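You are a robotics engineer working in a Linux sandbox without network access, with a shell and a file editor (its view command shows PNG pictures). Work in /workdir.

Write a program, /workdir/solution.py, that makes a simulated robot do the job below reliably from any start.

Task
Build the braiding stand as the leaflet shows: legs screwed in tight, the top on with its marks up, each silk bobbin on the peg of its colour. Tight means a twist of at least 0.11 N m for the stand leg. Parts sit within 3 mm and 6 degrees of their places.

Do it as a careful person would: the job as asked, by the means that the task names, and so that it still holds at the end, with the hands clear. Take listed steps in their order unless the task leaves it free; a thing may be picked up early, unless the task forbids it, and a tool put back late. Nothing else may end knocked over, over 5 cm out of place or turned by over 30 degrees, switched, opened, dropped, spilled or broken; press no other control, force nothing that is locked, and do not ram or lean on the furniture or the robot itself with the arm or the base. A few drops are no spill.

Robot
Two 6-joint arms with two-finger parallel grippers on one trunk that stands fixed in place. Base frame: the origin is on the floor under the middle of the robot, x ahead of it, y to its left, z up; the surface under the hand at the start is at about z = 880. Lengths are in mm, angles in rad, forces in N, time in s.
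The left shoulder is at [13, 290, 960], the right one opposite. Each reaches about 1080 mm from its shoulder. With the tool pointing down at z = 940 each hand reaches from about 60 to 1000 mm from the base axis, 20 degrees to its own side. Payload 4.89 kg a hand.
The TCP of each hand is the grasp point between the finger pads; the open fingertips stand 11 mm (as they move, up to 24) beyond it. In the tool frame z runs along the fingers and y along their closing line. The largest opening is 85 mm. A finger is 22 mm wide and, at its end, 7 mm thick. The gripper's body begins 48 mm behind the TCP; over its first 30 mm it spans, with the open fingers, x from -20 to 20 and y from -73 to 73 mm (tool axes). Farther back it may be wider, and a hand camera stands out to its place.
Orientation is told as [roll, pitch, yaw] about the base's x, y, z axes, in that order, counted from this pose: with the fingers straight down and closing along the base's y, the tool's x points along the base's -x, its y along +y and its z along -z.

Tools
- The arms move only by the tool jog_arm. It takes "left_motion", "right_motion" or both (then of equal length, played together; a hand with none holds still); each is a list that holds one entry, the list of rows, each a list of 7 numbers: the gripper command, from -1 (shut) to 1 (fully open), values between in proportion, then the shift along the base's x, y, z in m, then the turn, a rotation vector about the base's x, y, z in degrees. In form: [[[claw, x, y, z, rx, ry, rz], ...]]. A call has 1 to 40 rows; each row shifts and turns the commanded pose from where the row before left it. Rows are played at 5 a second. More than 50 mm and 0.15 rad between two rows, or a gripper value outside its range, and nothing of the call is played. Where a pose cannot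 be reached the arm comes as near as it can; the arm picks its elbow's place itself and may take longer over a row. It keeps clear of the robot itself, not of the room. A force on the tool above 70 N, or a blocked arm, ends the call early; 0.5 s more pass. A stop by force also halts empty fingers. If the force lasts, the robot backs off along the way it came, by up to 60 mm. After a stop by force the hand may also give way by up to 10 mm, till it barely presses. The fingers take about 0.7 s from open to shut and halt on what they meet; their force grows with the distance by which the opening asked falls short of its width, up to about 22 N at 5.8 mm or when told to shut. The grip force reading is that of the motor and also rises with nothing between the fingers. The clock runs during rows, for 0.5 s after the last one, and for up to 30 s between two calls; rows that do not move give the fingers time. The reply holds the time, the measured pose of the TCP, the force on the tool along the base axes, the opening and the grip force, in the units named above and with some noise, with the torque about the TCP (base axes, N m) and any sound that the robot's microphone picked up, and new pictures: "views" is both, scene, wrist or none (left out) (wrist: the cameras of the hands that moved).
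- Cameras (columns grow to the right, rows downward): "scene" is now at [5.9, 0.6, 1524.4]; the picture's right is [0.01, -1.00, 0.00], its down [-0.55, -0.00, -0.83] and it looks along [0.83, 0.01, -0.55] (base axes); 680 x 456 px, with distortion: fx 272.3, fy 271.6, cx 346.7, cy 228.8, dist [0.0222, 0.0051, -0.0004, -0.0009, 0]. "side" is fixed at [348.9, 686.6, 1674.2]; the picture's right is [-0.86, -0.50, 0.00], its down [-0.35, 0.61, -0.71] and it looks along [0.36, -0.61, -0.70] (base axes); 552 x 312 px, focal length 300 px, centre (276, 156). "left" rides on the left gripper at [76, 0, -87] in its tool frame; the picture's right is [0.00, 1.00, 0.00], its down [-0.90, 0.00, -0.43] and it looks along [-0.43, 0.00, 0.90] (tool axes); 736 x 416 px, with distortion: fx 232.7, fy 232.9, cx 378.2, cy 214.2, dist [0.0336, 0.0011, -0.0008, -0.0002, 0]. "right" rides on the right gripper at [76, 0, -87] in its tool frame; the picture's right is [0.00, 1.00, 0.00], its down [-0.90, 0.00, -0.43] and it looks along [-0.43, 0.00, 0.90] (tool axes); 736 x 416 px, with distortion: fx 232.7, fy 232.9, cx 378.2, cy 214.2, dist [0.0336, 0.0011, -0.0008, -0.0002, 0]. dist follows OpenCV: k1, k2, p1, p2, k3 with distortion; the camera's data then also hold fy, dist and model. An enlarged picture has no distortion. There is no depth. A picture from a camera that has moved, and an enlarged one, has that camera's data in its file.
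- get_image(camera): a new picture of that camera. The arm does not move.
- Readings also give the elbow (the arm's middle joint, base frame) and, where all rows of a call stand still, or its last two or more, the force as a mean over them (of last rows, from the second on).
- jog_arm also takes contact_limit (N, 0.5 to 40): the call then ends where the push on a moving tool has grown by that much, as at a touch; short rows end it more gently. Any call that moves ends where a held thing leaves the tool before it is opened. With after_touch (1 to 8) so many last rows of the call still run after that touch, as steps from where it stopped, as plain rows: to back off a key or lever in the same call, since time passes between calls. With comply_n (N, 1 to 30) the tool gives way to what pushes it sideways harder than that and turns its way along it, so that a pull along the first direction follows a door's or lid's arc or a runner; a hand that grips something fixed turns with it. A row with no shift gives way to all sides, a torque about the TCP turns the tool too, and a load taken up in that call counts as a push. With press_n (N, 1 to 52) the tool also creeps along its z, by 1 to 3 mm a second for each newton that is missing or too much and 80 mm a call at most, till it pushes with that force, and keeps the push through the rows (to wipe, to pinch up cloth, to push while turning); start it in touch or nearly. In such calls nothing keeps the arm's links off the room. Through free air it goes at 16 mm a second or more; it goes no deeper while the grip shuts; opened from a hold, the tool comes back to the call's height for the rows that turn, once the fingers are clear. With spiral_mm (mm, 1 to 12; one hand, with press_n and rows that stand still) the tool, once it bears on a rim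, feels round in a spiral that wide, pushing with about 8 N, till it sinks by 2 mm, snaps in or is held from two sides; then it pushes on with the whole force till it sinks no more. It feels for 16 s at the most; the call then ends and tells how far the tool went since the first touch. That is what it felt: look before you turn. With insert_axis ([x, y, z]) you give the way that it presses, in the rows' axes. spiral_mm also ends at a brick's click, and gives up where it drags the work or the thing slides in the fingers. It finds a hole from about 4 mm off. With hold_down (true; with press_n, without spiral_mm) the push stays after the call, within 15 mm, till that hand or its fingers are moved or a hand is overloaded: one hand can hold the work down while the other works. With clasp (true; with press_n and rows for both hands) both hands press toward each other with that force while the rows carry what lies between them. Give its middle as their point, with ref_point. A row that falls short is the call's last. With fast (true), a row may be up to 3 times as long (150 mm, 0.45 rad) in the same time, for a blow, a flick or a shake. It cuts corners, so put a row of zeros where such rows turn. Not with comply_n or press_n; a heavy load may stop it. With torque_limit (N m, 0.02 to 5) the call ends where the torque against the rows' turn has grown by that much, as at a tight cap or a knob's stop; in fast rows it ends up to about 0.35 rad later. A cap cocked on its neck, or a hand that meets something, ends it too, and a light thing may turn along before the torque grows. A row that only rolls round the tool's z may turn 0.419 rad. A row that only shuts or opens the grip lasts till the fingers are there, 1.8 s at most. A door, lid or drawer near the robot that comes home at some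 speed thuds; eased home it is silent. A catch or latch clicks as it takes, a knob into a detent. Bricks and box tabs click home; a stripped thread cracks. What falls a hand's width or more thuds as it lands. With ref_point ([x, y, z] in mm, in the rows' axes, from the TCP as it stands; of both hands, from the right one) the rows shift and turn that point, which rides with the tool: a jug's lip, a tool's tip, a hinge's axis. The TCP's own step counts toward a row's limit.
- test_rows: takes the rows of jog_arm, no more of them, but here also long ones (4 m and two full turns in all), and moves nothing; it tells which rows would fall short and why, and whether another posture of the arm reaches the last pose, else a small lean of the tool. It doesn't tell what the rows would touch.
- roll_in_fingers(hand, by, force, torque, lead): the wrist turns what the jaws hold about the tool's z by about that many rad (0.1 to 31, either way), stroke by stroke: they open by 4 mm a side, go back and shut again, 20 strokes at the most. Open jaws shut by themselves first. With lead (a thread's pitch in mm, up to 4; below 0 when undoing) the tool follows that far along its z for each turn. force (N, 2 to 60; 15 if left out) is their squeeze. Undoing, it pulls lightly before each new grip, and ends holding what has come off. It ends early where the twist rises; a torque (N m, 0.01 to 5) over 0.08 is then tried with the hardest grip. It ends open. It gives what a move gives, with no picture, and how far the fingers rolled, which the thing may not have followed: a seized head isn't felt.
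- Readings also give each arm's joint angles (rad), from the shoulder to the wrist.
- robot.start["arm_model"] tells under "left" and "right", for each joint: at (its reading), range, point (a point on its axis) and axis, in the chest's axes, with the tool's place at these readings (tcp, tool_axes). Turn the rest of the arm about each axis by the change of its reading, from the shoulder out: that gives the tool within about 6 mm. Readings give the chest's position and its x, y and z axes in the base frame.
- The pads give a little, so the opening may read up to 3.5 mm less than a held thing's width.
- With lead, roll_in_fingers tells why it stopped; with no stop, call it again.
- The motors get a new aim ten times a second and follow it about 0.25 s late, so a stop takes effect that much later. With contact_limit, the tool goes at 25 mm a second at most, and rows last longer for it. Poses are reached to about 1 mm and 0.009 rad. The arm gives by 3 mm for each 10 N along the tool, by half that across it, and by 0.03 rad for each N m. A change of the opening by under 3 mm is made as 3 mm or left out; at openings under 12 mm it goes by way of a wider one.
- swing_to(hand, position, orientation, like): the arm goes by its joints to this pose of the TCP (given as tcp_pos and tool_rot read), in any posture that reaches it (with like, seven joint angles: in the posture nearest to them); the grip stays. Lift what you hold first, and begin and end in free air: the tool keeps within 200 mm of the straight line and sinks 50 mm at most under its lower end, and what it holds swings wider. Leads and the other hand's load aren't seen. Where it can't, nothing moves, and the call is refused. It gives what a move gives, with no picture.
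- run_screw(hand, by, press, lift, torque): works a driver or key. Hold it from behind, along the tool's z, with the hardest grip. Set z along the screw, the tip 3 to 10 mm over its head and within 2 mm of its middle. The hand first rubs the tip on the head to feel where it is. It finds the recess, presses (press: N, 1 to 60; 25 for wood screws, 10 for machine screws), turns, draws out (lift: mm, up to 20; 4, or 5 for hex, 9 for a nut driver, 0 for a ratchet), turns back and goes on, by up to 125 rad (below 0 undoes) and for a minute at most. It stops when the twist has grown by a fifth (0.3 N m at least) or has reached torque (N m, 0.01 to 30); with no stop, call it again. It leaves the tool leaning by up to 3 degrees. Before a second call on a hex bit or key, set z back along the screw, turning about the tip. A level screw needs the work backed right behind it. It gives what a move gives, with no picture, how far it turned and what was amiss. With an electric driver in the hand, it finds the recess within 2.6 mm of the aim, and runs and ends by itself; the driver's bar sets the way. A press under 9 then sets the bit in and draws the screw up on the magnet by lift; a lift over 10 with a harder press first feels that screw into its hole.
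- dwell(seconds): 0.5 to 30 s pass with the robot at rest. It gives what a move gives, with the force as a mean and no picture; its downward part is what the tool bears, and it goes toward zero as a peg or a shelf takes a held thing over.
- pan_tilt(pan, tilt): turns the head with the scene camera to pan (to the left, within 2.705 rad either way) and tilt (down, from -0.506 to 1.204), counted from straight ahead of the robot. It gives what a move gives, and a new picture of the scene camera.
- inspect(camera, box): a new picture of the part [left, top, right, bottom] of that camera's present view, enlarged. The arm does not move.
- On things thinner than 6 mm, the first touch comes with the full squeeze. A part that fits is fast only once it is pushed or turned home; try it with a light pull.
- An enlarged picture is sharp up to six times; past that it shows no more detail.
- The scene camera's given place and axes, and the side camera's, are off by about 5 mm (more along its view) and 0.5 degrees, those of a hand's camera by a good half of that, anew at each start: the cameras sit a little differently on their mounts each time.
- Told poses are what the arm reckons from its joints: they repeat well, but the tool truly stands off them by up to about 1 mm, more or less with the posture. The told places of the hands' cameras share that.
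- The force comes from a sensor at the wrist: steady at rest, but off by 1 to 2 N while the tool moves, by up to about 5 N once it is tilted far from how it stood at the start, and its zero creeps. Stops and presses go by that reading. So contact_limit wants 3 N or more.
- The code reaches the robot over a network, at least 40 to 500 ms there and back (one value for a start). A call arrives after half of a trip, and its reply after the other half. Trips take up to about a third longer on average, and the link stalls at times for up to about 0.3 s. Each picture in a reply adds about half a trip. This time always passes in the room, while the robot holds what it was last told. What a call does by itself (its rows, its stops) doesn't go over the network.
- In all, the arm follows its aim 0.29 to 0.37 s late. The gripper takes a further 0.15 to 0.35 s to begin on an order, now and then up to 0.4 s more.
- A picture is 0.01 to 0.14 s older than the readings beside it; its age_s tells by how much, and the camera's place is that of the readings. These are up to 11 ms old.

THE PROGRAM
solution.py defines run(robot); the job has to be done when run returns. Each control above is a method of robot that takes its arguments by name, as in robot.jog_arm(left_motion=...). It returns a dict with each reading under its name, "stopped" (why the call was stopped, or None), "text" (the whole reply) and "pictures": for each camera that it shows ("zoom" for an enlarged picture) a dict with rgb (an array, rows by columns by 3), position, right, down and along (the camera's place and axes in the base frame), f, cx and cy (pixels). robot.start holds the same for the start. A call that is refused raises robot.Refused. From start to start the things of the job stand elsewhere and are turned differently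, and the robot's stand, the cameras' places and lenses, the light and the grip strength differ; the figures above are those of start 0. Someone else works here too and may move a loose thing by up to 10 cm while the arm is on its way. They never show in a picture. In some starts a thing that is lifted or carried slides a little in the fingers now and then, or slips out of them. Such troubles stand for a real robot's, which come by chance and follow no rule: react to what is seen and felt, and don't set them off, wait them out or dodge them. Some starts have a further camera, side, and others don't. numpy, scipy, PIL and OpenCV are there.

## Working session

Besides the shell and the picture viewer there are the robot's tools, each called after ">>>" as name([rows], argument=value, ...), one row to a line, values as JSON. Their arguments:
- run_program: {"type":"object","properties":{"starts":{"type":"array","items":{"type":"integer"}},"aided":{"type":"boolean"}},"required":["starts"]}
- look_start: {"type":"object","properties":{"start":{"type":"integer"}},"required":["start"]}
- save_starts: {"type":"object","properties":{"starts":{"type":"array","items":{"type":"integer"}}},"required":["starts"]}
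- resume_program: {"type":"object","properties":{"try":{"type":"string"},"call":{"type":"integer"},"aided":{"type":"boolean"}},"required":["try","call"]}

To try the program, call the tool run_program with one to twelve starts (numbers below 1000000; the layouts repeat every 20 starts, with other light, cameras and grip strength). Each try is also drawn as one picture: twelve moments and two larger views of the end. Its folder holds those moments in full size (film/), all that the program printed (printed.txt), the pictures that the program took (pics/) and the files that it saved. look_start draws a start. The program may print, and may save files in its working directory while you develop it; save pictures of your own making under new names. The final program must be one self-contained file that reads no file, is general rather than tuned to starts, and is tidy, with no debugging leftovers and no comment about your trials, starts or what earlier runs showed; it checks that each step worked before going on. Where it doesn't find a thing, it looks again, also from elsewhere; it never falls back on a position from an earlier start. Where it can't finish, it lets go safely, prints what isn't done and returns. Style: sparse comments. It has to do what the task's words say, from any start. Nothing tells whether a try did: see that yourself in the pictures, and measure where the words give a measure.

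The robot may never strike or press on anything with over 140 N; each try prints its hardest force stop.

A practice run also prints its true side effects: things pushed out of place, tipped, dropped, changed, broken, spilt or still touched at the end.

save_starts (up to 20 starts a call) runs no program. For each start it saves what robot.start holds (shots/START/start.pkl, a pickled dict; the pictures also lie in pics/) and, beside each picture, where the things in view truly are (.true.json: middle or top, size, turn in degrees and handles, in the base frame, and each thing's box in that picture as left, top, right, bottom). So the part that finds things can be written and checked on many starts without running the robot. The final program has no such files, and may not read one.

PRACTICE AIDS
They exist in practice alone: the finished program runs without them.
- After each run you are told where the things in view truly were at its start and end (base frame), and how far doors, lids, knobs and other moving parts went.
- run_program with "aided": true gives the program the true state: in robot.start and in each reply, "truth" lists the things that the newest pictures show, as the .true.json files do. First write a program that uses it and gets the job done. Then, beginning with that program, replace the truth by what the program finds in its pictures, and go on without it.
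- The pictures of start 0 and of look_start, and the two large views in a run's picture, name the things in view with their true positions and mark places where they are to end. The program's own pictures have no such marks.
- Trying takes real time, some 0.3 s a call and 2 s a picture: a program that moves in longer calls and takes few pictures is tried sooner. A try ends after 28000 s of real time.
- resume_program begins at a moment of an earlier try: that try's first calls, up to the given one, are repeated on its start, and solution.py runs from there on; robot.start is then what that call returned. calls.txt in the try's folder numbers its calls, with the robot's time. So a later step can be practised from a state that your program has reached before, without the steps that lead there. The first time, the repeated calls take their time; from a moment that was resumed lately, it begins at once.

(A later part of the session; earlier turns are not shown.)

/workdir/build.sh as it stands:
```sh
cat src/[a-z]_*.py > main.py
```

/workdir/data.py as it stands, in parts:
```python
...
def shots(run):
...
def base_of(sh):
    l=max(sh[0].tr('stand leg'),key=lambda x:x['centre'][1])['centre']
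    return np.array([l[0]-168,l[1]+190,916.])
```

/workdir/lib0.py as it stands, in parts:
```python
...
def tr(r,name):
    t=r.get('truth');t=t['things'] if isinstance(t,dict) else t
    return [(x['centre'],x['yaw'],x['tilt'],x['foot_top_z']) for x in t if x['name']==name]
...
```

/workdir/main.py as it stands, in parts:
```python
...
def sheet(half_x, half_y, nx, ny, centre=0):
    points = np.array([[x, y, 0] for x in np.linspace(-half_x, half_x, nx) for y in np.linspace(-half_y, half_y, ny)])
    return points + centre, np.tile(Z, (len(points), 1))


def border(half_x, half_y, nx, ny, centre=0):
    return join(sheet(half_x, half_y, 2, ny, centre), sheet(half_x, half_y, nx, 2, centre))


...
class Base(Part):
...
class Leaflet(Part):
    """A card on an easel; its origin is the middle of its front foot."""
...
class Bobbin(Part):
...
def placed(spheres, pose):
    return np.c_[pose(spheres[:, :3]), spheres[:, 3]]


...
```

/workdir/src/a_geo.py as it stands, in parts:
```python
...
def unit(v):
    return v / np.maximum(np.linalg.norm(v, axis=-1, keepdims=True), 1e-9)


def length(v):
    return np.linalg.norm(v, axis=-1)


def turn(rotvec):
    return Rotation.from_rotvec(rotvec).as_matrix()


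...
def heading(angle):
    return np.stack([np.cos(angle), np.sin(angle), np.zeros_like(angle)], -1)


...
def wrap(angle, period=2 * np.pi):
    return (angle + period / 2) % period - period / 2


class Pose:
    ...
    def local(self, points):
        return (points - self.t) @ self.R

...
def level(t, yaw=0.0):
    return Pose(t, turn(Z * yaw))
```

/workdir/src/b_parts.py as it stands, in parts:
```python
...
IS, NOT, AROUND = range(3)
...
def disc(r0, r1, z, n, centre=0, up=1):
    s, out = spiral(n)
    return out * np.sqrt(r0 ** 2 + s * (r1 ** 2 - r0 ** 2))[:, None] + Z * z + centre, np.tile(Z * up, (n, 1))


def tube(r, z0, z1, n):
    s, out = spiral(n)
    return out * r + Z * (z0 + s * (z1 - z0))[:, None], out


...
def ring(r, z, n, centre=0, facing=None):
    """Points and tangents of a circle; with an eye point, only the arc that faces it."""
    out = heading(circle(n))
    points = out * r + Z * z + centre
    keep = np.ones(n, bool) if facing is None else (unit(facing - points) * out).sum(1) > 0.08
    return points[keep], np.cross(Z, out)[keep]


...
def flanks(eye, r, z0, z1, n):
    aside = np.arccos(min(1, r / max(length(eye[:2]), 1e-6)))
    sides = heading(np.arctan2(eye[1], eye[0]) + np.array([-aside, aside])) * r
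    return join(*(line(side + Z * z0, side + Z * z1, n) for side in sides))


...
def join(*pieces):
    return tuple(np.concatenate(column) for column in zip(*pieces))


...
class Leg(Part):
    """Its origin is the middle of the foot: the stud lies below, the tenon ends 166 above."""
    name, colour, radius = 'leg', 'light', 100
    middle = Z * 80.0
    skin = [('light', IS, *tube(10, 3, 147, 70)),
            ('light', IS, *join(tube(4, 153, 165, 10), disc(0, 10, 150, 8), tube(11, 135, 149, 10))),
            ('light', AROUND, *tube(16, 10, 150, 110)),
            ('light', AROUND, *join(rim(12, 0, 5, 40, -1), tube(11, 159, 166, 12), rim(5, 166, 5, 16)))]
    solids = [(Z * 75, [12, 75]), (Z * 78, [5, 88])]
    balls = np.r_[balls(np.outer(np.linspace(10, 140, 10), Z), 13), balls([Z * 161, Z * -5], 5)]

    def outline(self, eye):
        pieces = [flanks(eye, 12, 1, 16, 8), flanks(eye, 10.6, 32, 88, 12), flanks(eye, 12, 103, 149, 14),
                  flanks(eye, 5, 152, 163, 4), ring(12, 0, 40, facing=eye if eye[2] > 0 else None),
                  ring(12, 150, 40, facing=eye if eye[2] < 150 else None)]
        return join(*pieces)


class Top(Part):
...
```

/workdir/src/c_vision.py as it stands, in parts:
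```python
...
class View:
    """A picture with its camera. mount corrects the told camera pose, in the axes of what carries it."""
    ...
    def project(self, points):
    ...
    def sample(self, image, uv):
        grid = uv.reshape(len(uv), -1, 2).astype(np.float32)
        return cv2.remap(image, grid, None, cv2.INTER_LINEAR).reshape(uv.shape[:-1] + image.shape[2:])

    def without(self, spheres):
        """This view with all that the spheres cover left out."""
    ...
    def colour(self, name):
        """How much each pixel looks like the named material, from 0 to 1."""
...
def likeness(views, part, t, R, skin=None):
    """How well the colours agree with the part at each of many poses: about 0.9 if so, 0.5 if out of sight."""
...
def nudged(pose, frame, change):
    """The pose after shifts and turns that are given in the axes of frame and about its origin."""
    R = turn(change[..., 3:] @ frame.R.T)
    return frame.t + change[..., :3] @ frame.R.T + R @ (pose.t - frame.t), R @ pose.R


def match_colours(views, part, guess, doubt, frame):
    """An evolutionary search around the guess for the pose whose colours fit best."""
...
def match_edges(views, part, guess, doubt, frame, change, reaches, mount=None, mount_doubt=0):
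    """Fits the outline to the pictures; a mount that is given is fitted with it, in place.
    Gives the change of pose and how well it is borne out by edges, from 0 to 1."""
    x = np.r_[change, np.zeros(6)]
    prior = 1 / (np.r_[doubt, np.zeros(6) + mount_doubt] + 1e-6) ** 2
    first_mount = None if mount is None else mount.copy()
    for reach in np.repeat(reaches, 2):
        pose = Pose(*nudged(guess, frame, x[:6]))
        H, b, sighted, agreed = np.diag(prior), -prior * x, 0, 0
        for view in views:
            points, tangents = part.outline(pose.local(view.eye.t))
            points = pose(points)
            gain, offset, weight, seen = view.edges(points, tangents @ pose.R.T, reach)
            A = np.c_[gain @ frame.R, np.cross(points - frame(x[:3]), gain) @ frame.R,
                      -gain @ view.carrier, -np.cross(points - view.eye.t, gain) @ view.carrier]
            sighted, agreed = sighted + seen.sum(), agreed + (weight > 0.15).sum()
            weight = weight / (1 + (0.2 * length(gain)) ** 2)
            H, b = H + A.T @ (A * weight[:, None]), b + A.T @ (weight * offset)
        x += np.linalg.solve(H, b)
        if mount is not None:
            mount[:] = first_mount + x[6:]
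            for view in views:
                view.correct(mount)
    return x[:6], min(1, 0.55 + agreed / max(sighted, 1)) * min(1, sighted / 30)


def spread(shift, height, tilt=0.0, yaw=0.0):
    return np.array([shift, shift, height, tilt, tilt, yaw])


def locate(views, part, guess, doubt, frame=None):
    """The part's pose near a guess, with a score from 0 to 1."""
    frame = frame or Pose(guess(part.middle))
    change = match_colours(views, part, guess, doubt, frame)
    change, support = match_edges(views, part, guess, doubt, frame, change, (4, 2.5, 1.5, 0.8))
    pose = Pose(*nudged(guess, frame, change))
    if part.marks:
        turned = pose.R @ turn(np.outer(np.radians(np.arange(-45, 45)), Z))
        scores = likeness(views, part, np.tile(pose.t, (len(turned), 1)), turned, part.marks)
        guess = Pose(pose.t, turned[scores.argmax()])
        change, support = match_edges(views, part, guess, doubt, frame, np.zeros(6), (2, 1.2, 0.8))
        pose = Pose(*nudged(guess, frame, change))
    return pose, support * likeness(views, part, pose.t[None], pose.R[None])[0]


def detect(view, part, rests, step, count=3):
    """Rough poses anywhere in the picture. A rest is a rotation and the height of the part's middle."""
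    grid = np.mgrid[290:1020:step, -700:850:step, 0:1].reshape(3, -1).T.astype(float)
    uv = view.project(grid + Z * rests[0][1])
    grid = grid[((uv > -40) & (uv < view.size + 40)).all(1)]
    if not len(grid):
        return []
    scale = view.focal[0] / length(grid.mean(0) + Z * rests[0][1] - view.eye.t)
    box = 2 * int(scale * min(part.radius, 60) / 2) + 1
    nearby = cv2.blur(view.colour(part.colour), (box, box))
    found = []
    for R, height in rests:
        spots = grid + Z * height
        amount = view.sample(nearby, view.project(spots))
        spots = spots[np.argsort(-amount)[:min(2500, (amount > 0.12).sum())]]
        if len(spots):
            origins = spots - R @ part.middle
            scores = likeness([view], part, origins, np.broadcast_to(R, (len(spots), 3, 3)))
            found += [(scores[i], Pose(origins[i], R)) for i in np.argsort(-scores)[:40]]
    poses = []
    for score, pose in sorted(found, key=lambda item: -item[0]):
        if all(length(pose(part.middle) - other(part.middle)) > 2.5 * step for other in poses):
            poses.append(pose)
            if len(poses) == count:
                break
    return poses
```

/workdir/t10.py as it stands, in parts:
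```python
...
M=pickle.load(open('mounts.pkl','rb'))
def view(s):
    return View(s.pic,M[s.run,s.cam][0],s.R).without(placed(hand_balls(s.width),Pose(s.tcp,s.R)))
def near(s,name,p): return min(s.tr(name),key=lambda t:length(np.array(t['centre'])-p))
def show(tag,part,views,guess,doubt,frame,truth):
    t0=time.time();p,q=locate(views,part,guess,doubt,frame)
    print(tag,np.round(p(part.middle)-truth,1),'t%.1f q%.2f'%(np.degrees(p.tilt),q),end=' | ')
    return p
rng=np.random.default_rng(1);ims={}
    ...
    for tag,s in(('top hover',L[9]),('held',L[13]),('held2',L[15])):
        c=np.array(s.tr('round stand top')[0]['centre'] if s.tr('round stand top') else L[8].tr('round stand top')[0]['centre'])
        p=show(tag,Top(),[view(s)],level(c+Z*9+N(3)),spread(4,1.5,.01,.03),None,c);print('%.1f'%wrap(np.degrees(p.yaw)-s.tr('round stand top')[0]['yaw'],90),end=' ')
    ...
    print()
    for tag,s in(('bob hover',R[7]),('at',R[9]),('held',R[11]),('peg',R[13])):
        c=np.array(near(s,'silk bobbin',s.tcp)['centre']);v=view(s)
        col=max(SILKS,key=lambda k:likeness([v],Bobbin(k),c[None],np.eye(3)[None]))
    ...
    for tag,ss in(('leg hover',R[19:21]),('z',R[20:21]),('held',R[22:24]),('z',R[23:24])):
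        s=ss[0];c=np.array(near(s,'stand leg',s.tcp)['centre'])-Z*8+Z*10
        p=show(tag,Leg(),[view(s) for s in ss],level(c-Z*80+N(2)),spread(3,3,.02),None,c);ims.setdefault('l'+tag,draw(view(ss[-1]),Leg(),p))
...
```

View /workdir/v/a.png

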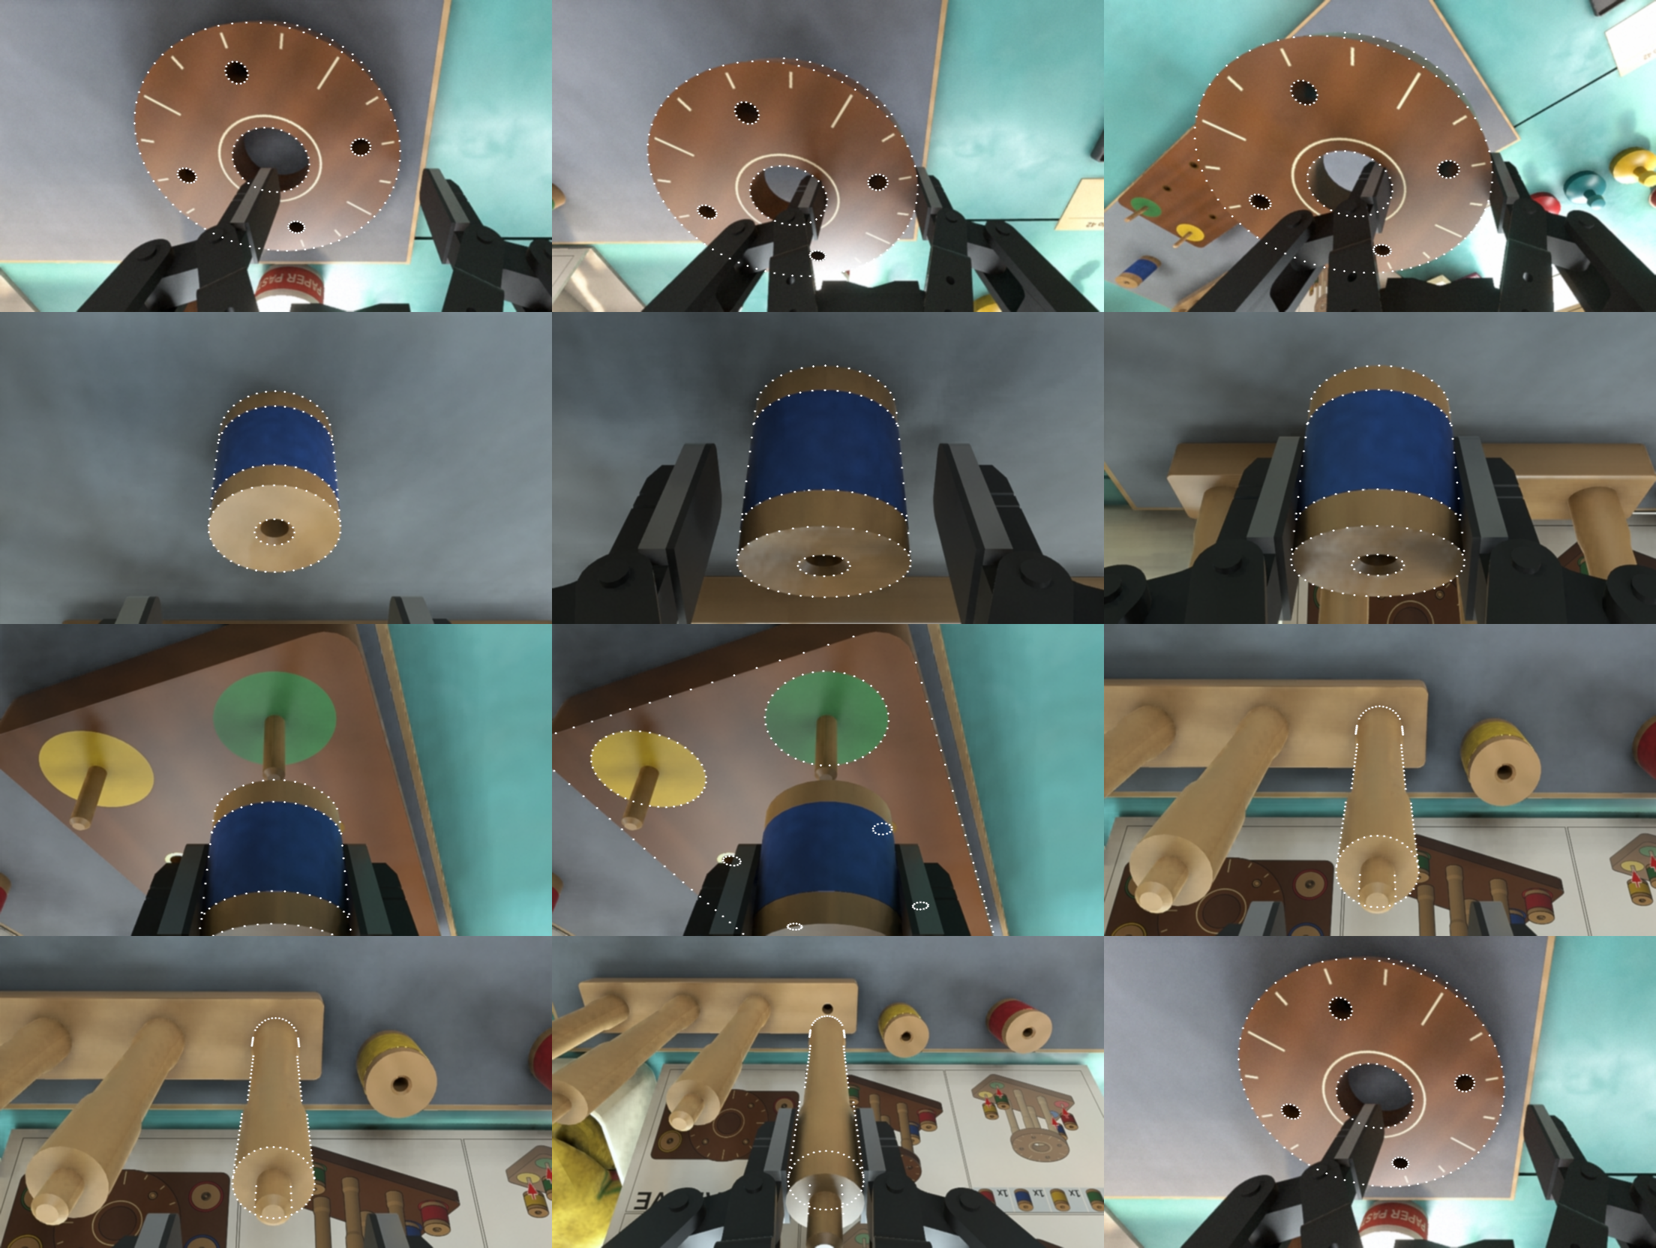

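```bash
cd /workdir && cat > t11.py <<'E'
from t10 import *
ims=[]
for run in ('009_start0','009_start13','009_start15'):
    sh=shots(run);R=[s for s in sh if s.cam=='right'];B=M[run,'right'][1]
    for s,off in((R[20],[168,-190,-6]),(R[20],[168,-250,-6]),(R[23],[168,-190,50]),(R[22],[168,-190,50]),(R[2],[168,-190,-6])):
        v=view(s);c=B+off;d=unit((v.eye.t-c)*[1,1,0]);side=np.cross(Z,d)
        zs=np.arange(185,-30,-.25);ys=np.arange(-25,25,.25)
        P=c+zs[:,None,None]*Z+ys[None,:,None]*side
        im=np.clip(v.sample(v.image,v.project(P)),0,255).astype(np.uint8)
        for z in range(0,180,10): im[int((185-z)/.25),:12+10*(z%50==0)]=(255,0,0)
        for y in (-12,12,-5,5): im[::8,int((y+25)/.25)]=(255,0,0)
        ims.append(im)
Image.fromarray(np.hstack(ims[:10])).save('v/a.png')
E
python3 t11.py
```

```text
(no output)
```

View /workdir/v/a.png

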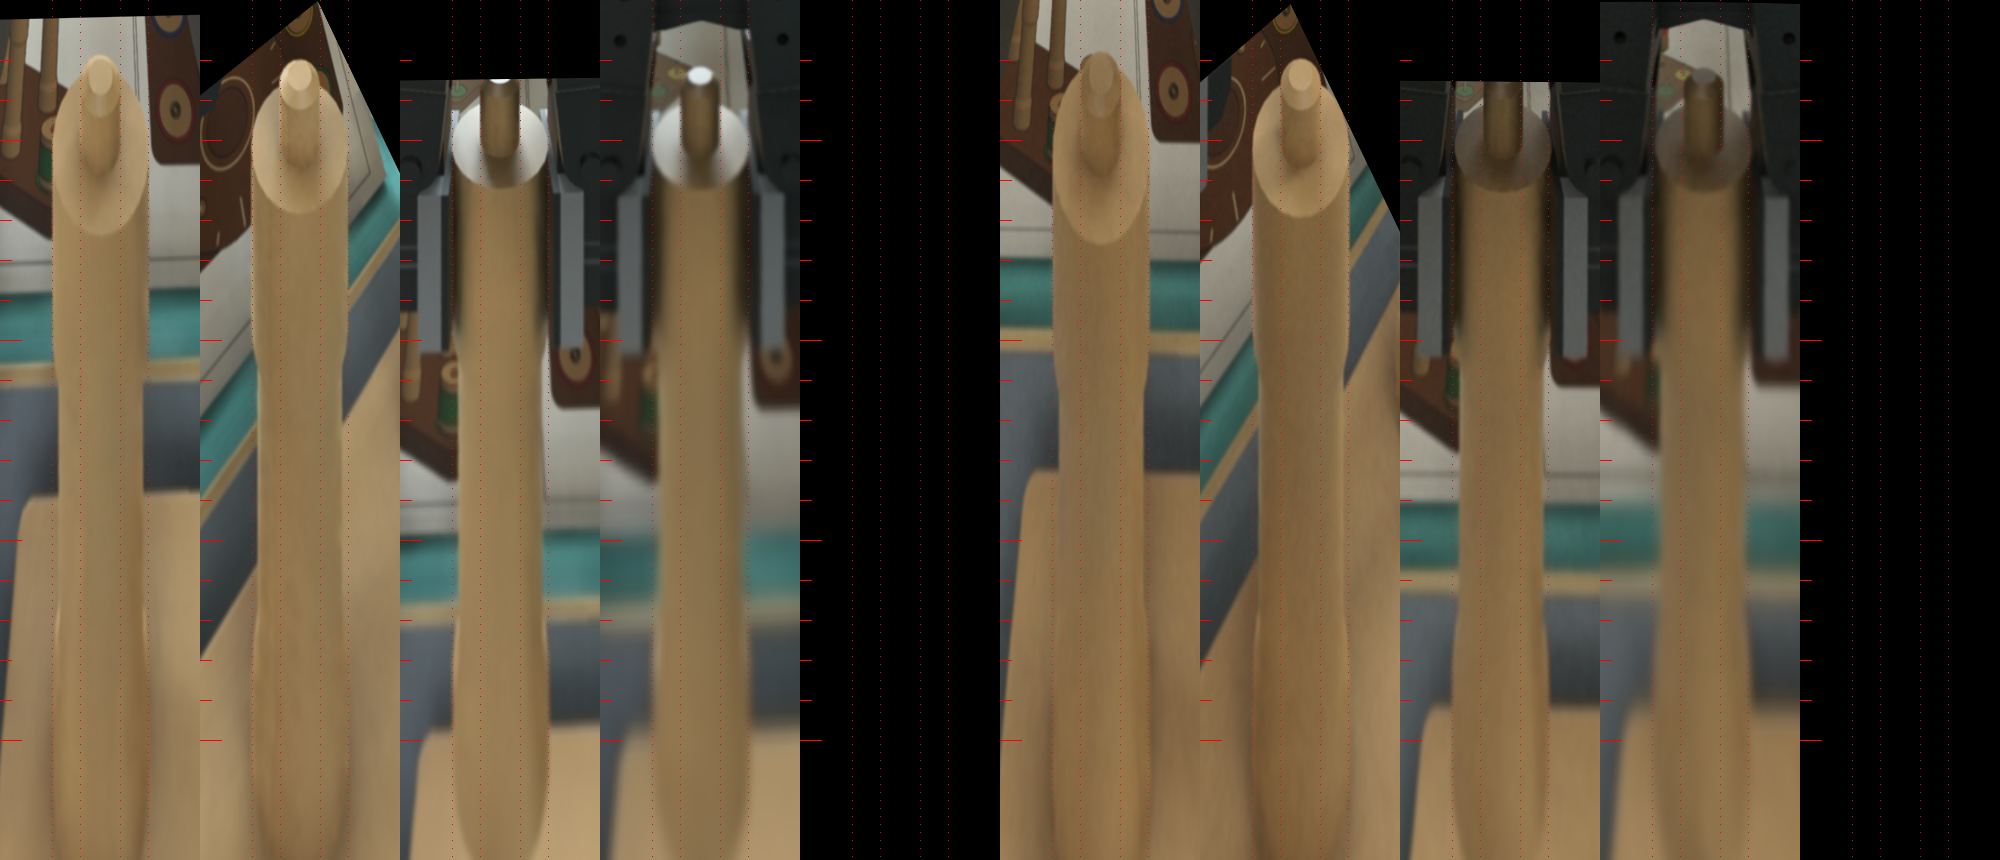

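```bash
cd /workdir && python3 - <<'E'
s=open('/workdir/src/c_vision.py').read()
a=s.index('def locate(');b=s.index('def detect(')
s=s[:a]+'''def locate(views, part, guess, doubt, frame=None, tries=8):
    """The part's pose near a guess, with a score from 0 to 1."""
    frame = frame or Pose(guess(part.middle))
    by_colour = match_colours(views, part, guess, doubt, frame)
    scatter = np.random.default_rng(0).normal(size=(tries, 6)) * np.minimum(0.6 * doubt, spread(4, 5, 0.04, 0.04))
    scatter[:2] = 0
    fits = []
    for k in range(tries):
        change = scatter[k] + by_colour * (k % 3 != 1)
        change, support = match_edges(views, part, guess, doubt, frame, change, (4, 2.5, 1.5, 0.8))
        pose = Pose(*nudged(guess, frame, change))
        if part.marks:
            turned = pose.R @ turn(np.outer(np.radians(np.arange(-45, 45)), Z))
            scores = likeness(views, part, np.tile(pose.t, (len(turned), 1)), turned, part.marks)
            pose = Pose(pose.t, turned[scores.argmax()])
            change, support = match_edges(views, part, pose, doubt, frame, np.zeros(6), (2.5, 1.5, 0.8))
            pose = Pose(*nudged(pose, frame, change))
        fits.append((likeness(views, part, pose.t[None], pose.R[None])[0], support, pose))
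    colours, support, pose = max(fits, key=lambda fit: fit[0] * (0.05 + fit[1]) ** 2)
    locate.last = colours, support
    return pose, colours * min(1, 0.5 + support)


'''+s[b:]
s=s.replace("agreed + (weight > 0.15).sum()","agreed + np.sqrt(weight).sum()")
s=s.replace("return x[:6], min(1, 0.55 + agreed / max(sighted, 1)) * min(1, sighted / 30)","return x[:6], agreed / max(sighted, 40)")
open('/workdir/src/c_vision.py','w').write(s)
s=open('/workdir/src/b_parts.py').read()
s=s.replace("('light', IS, *join(tube(4, 153, 165, 10), disc(0, 10, 150, 8), tube(11, 135, 149, 10))),","('light', IS, *join(tube(4, 153, 163, 10), tube(11, 135, 149, 16))),")
s=s.replace("flanks(eye, 10.6, 32, 88, 12)","flanks(eye, 10.5, 32, 88, 12)")
s=s.replace("""                  ring(12, 150, 40, facing=eye if eye[2] < 150 else None)]
""","""                  ring(12, 150, 40, facing=eye if eye[2] < 150 else None)]
        if eye[2] > 190:
            pieces += [ring(5, 164, 16), ring(3, 166, 10)]
""")
open('/workdir/src/b_parts.py','w').write(s)
E
sh build.sh; sed -i "s/'t%.1f q%.2f'%(np.degrees(p.tilt),q)/'t%.1f q%.2f,%.2f'%(np.degrees(p.tilt),*locate.last)/; s/    for tag,s in(('bob hover'/    for tag,s in(('bh'/" t10.py; time python3 t10.py | grep -v '^bh'
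```

```text
009_start0
top hover [0.3 1.2 0.4] t0.0 q0.92,0.94 | 0.1 held [-0.2  1.3  0.2] t0.2 q0.88,0.90 | -0.1 held2 [-0.1  0.8  0.5] t0.4 q0.92,0.88 | 0.2 
leg hover [-0.1  0.3  0.3] t0.1 q0.73,0.76 | z [0.  0.3 0.3] t0.1 q0.74,0.81 | held [-0.7  0.4  0.7] t0.1 q0.73,0.81 | z [-0.7  0.4  0.7] t0.1 q0.71,0.83 | 
009_start4
top hover [-0.4 -0.3 -1.2] t0.0 q0.94,0.92 | 0.2 held [-0.  -0.  -1.2] t0.4 q0.89,0.91 | -0.1 held2 [-0.1 -0.1 -1.6] t0.4 q0.92,0.90 | -0.4 
leg hover [-0.2  0.1  1.7] t0.1 q0.62,0.75 | z [-0.1  0.1  1.6] t0.1 q0.62,0.80 | held [0.  0.4 1.7] t0.3 q0.69,0.74 | z [0.  0.4 1.7] t0.3 q0.57,0.78 | 
009_start9
top hover [ 0.6 -1.1 -0.5] t0.1 q0.95,0.94 | -0.5 held [ 0.1 -0.7 -0.1] t0.1 q0.90,0.91 | -0.5 held2 [ 0.7 -0.9 -0.7] t0.2 q0.85,0.92 | -0.4 
leg hover [ 0.5  0.  -0.5] t0.1 q0.67,0.69 | z [ 0.5  0.  -0.4] t0.1 q0.67,0.77 | held [ 0.5  0.3 -0. ] t0.4 q0.66,0.72 | z [ 0.5  0.3 -0.1] t0.4 q0.56,0.76 | 
009_start10
top hover [-1.  -0.   0.3] t0.1 q0.94,0.91 | 0.0 held [-1.1 -0.   0.9] t0.6 q0.94,0.92 | 0.0 held2 [-0.7 -0.2  1. ] t0.6 q0.94,0.88 | -0.7 
leg hover [ 0.5 -0.5  1.5] t0.4 q0.68,0.59 | z [ 0.6 -0.5  1.4] t0.5 q0.68,0.68 | held [-0.2 -0.4  0.9] t0.2 q0.64,0.70 | z [-0.2 -0.3  0.9] t0.2 q0.57,0.72 | 
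009_start11
top hover [-0.1 -0.5 -0.1] t0.1 q0.92,0.95 | 0.1 held [-0.2 -0.5 -0.4] t0.2 q0.87,0.92 | 0.2 held2 [-0.5 -0.8 -0.2] t0.2 q0.78,0.87 | -0.5 
leg hover [ 0.  -0.2  1. ] t0.1 q0.67,0.76 | z [ 0.2 -0.2  0.9] t0.1 q0.66,0.77 | held [-0.1 -0.2  1.1] t0.1 q0.69,0.76 | z [-0.1 -0.2  1. ] t0.1 q0.63,0.82 | 
009_start12
top hover [ 0.2 -1.6 -1.3] t0.1 q0.93,0.94 | -0.3 held [ 0.3 -2.  -1.2] t0.1 q0.95,0.96 | -0.3 held2 [ 0.3 -1.8 -1.7] t0.1 q0.95,0.92 | -0.3 
leg hover [-0.1 -0.1 -0.1] t0.1 q0.66,0.73 | z [-0.1 -0.1 -0.1] t0.0 q0.66,0.83 | held [ 0.  -0.2 -0.5] t0.3 q0.74,0.77 | z [ 0.1 -0.2 -0.5] t0.3 q0.74,0.79 | 
009_start13
top hover [-0.8 -0.2 -0.4] t0.0 q0.95,0.93 | 0.3 held [-1.2 -0.4  0.1] t0.3 q0.94,0.92 | -0.2 held2 [-1.  -0.3 -0.1] t0.4 q0.89,0.90 | -0.2 
leg hover [-0.6 -0.4  0.1] t0.1 q0.66,0.71 | z [-0.6 -0.3  0.2] t0.1 q0.66,0.77 | held [-0.4 -0.5 -0. ] t0.3 q0.66,0.74 | z [-0.3 -0.4 -0.1] t0.3 q0.57,0.77 | 
009_start15
top hover [0.  0.4 0. ] t0.1 q0.94,0.92 | 0.1 held [ 0.3  0.5 -0.2] t0.1 q0.93,0.91 | 0.3 held2 [-0.4  0.  -0.3] t0.1 q0.92,0.91 | 0.3 
leg hover [ 0.4 -0.1 -0.9] t0.1 q0.67,0.77 | z [ 0.4 -0.1 -0.9] t0.0 q0.67,0.79 | held [-0.3 -0.1 -0.1] t0.1 q0.66,0.74 | z [-0.3 -0.1 -0.1] t0.1 q0.58,0.78 | 
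009_start16
top hover [-1.4 -0.3 -0.6] t0.1 q0.89,0.89 | -0.2 held [-1.1 -0.2 -0.4] t0.1 q0.88,0.90 | -0.3 held2 [-0.7  0.2 -0.4] t0.4 q0.94,0.87 | -0.1 
leg hover [-0.5 -0.2 -1.4] t0.3 q0.70,0.65 | z [-0.4 -0.2 -1.4] t0.2 q0.69,0.78 | held [-0.4 -0.6 -0.8] t0.3 q0.72,0.68 | z [-0.5 -0.5 -0.7] t0.3 q0.59,0.70 | 
009_start19
top hover [-0.5 -1.4 -0.7] t0.1 q0.92,0.93 | -0.9 held [-0.5 -1.2 -1. ] t0.4 q0.88,0.92 | -0.7 held2 [-0.8 -1.3 -0.4] t0.5 q0.90,0.88 | -0.5 
leg hover [ 0.4 -0.5  0.1] t0.3 q0.42,0.67 | z [ 0.4 -0.4 -0.1] t0.2 q0.44,0.78 | held [ 0.  -0.4 -0.2] t0.4 q0.54,0.78 | z [ 0.1 -0.4 -0.2] t0.4 q0.59,0.81 | 
real	0m22.239s
user	0m22.180s
sys	0m0.200s
```

```bash
cd /workdir && cat > t12.py <<'E'
from t10 import *
out={}
for run in RUNS[3:]:
    sh=shots(run);R=[s for s in sh if s.cam=='right'];L=[s for s in sh if s.cam=='left']
    def F(tag,part,v,guess,doubt):
        for k in range(4):
            d=heading(rng.random()*6.3)*rng.uniform(25,70);p,q=locate([v],part,guess+d,doubt)
            ok=length(p(part.middle)-guess(part.middle))<4
            out.setdefault((tag,ok),[]).append(locate.last)
        p,q=locate([v],part,guess,doubt);out.setdefault((tag,True),[]).append(locate.last)
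    s=L[9];c=np.array(s.tr('round stand top')[0]['centre']);F('top',Top(),view(s),level(c+Z*9),spread(5,1.5,.01,.03))
    s=R[7];c=np.array(near(s,'silk bobbin',s.tcp)['centre']);v=view(s);col=max(SILKS,key=lambda k:likeness([v],Bobbin(k),c[None],np.eye(3)[None]))
    F('bob',Bobbin(col),v,level(c),spread(5,2,.03))
    s=R[20];c=np.array(near(s,'stand leg',s.tcp)['centre'])-Z*78;F('leg',Leg(),view(s),level(c),spread(4,2,.02))
    s=R[13];F('base',Base(),view(s).without(placed(Bobbin.balls,level(s.tcp-Z*12))),level(M[run,'right'][1]),spread(3,.7,0,.02))
    if run.endswith('19'):
        v=view(R[20]);Image.fromarray(np.hstack([v.image,np.repeat(v.colour('light')[...,None],3,2)*255]).astype(np.uint8)).save('v/a.png');print([m[250,368] for m in v.maps['hsv']],[m[150,368] for m in v.maps['hsv']])
for k in sorted(out):
    a=np.array(out[k]);g=np.sort(np.sqrt(a.prod(1)));print(k,len(a),'col',a[:,0].min().round(2),a[:,0].max().round(2),'sup',a[:,1].min().round(2),a[:,1].max().round(2),'gm',g[:3],g[-3:])
E
python3 t12.py
```

```text
[np.float32(31.862356), np.float32(0.5643183), np.float32(186.03351)] [np.float32(32.041237), np.float32(0.5467076), np.float32(190.10197)]
('base', np.False_) 40 col 0.29 0.63 sup 0.05 0.6 gm [0.13 0.15 0.15] [0.49 0.58 0.59]
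('base', True) 10 col 0.72 0.77 sup 0.79 0.91 gm [0.76 0.77 0.8 ] [0.82 0.83 0.84]
('bob', np.False_) 35 col 0.22 0.75 sup 0.0 0.16 gm [0.   0.   0.02] [0.23 0.25 0.35]
('bob', np.True_) 15 col 0.89 0.97 sup 0.9 0.95 gm [0.92 0.92 0.93] [0.95 0.96 0.96]
('leg', np.False_) 40 col 0.35 0.75 sup 0.08 0.61 gm [0.17 0.18 0.22] [0.44 0.64 0.68]
('leg', True) 10 col 0.44 0.74 sup 0.69 0.83 gm [0.58 0.68 0.7 ] [0.73 0.74 0.77]
('top', np.False_) 37 col 0.29 0.91 sup 0.07 0.39 gm [0.21 0.21 0.21] [0.39 0.41 0.47]
('top', True) 13 col 0.89 0.95 sup 0.89 0.95 gm [0.89 0.89 0.92] [0.94 0.94 0.94]
```

View /workdir/v/a.png

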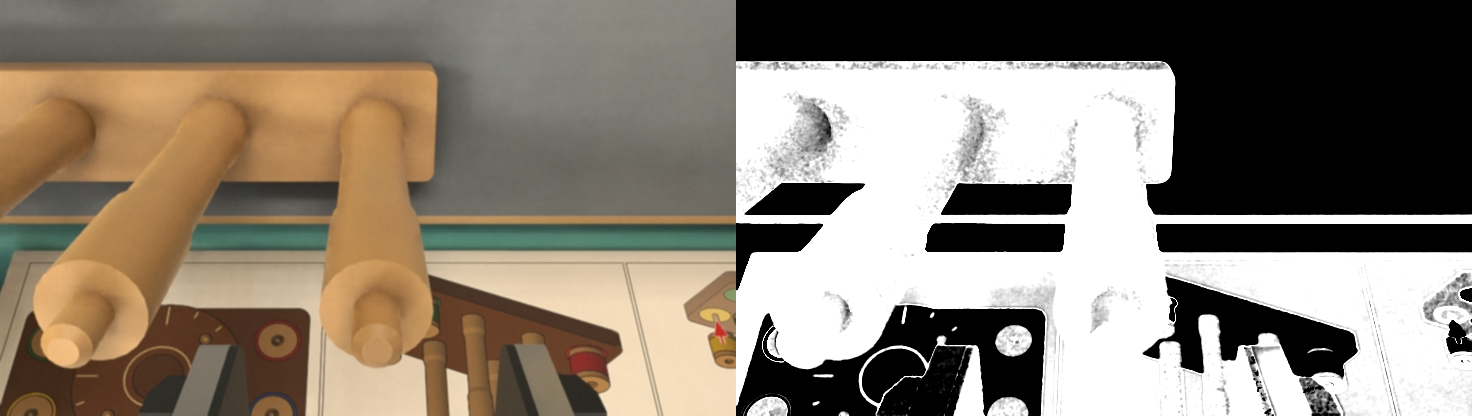

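```bash
cd /workdir && cat > t13.py <<'E'
from t10 import *
rows=[]
def hsv(c): return cv2.cvtColor(np.float32(c).reshape(1,-1,3),cv2.COLOR_RGB2HSV)[0]
for run in RUNS[3:]:
    sh=shots(run);B=base_of(sh)
    for cam in('scene','left','right'):
        S=[s for s in sh if s.cam==cam]
        vs=[View(s.pic,np.zeros(6)) for s in S[1:4]] if cam=='scene' else [view(s) for s in S[0:6:2]]
        def med(P):
            c=[]
            for v in vs:
                uv=v.project(P+B)[None];ok=v.sample(v.clear,uv)[0]>.99;c+=list(v.sample(v.image,uv)[0][ok])
            return np.median(c,0) if len(c) else np.zeros(3)
        cloth=med(border(90,150,7,9)[0]*[1,1,0]+[25,0,-24]+0)
        cloth=med(sheet(125,400,9,25)[0]+[68,0,-24])
        wood=med(sheet(60,70,6,6)[0]);paper=med(Leaflet.face(sheet(140,195,10,10)[0])+[232,-143,-36]);rack=med(sheet(15,100,2,9)[0]+[168,-280,-6])
        discs=[med(disc(11,19,0,14,p)[0]) for p in Base.pegs.values()]
        rows.append([cloth,wood,paper,rack,*discs])
rows=np.array(rows);names='cloth wood paper rack red blue yellow green'.split()
ch=rows[:,0]/rows[:,0].mean(1,keepdims=True);print('cloth chroma',ch.mean(0),ch.min(0),ch.max(0))
for tag,g in(('raw',np.ones_like(ch)),('cloth',ch.mean(0)/ch)):
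    print(tag)
    for k,n in enumerate(names):
        ok=rows[:,k].min(1)>0;h=hsv((rows[:,k]*g)[ok]);H=wrap(h[:,0]-np.median(h[:,0]),360)+np.median(h[:,0])
        print('  %-7s hue %.0f..%.0f sd %.1f  sat %.2f..%.2f sd %.3f'%(n,H.min(),H.max(),H.std(),h[:,1].min(),h[:,1].max(),h[:,1].std()))
E
python3 t13.py
```

```text
cloth chroma [1.04 1.   0.96] [0.95 0.97 0.85] [1.16 1.03 1.04]
raw
  cloth   hue -144..208 sd 75.5  sat 0.01..0.27 sd 0.055
  wood    hue 21..27 sd 1.5  sat 0.33..0.59 sd 0.056
  paper   hue 25..55 sd 7.3  sat 0.10..0.40 sd 0.069
  rack    hue 30..39 sd 2.1  sat 0.28..0.50 sd 0.053
  red     hue -2..6 sd 2.2  sat 0.46..0.74 sd 0.063
  blue    hue 215..231 sd 3.2  sat 0.31..0.63 sd 0.094
  yellow  hue 28..54 sd 5.0  sat 0.42..0.76 sd 0.077
  green   hue 75..132 sd 13.0  sat 0.19..0.45 sd 0.061
cloth
  cloth   hue 26..26 sd 0.0  sat 0.08..0.08 sd 0.000
  wood    hue 21..29 sd 2.1  sat 0.40..0.57 sd 0.039
  paper   hue 25..51 sd 8.3  sat 0.12..0.42 sd 0.078
  rack    hue 28..38 sd 2.9  sat 0.29..0.51 sd 0.064
  red     hue 358..368 sd 2.9  sat 0.51..0.72 sd 0.044
  blue    hue 215..236 sd 4.7  sat 0.23..0.66 sd 0.125
  yellow  hue 26..55 sd 6.0  sat 0.51..0.76 sd 0.058
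  green   hue 59..130 sd 18.5  sat 0.22..0.46 sd 0.054
```

```bash
cd /workdir && python3 - <<'E'
s=open('t13.py').read()
s=s.replace("cloth=med(sheet(125,400,9,25)[0]+[68,0,-24])","P=sheet(125,400,13,41)[0]+[68,0,-24];cloth=med(P[(np.abs(P[:,0])>100)|(np.abs(P[:,1])>170)])")
s=s.replace("ok=v.sample(v.clear,uv)[0]>.99","ok=(v.sample(v.clear,uv)[0]>.99)&(v.eye.local(P+B)[:,2]>30)")
open('t13.py','w').write(s)
E
python3 t13.py
```

```text
cloth chroma [0.97 1.02 1.01] [0.93 0.99 0.93] [1.06 1.03 1.06]
raw
  cloth   hue 37..215 sd 50.9  sat 0.02..0.13 sd 0.030
  wood    hue 21..27 sd 1.5  sat 0.33..0.59 sd 0.056
  paper   hue 25..55 sd 7.3  sat 0.10..0.40 sd 0.069
  rack    hue 30..39 sd 2.1  sat 0.28..0.50 sd 0.053
  red     hue -2..6 sd 2.2  sat 0.46..0.74 sd 0.063
  blue    hue 215..231 sd 3.2  sat 0.31..0.63 sd 0.094
  yellow  hue 28..54 sd 5.0  sat 0.42..0.76 sd 0.077
  green   hue 75..132 sd 13.0  sat 0.19..0.45 sd 0.061
cloth
  cloth   hue 178..178 sd 0.0  sat 0.04..0.04 sd 0.000
  wood    hue 22..27 sd 1.3  sat 0.36..0.56 sd 0.041
  paper   hue 24..51 sd 6.2  sat 0.13..0.41 sd 0.064
  rack    hue 30..38 sd 1.7  sat 0.34..0.50 sd 0.047
  red     hue 359..368 sd 2.7  sat 0.48..0.73 sd 0.052
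  blue    hue 214..230 sd 3.4  sat 0.28..0.64 sd 0.108
  yellow  hue 28..54 sd 4.8  sat 0.47..0.74 sd 0.064
  green   hue 69..127 sd 14.7  sat 0.20..0.44 sd 0.053
```

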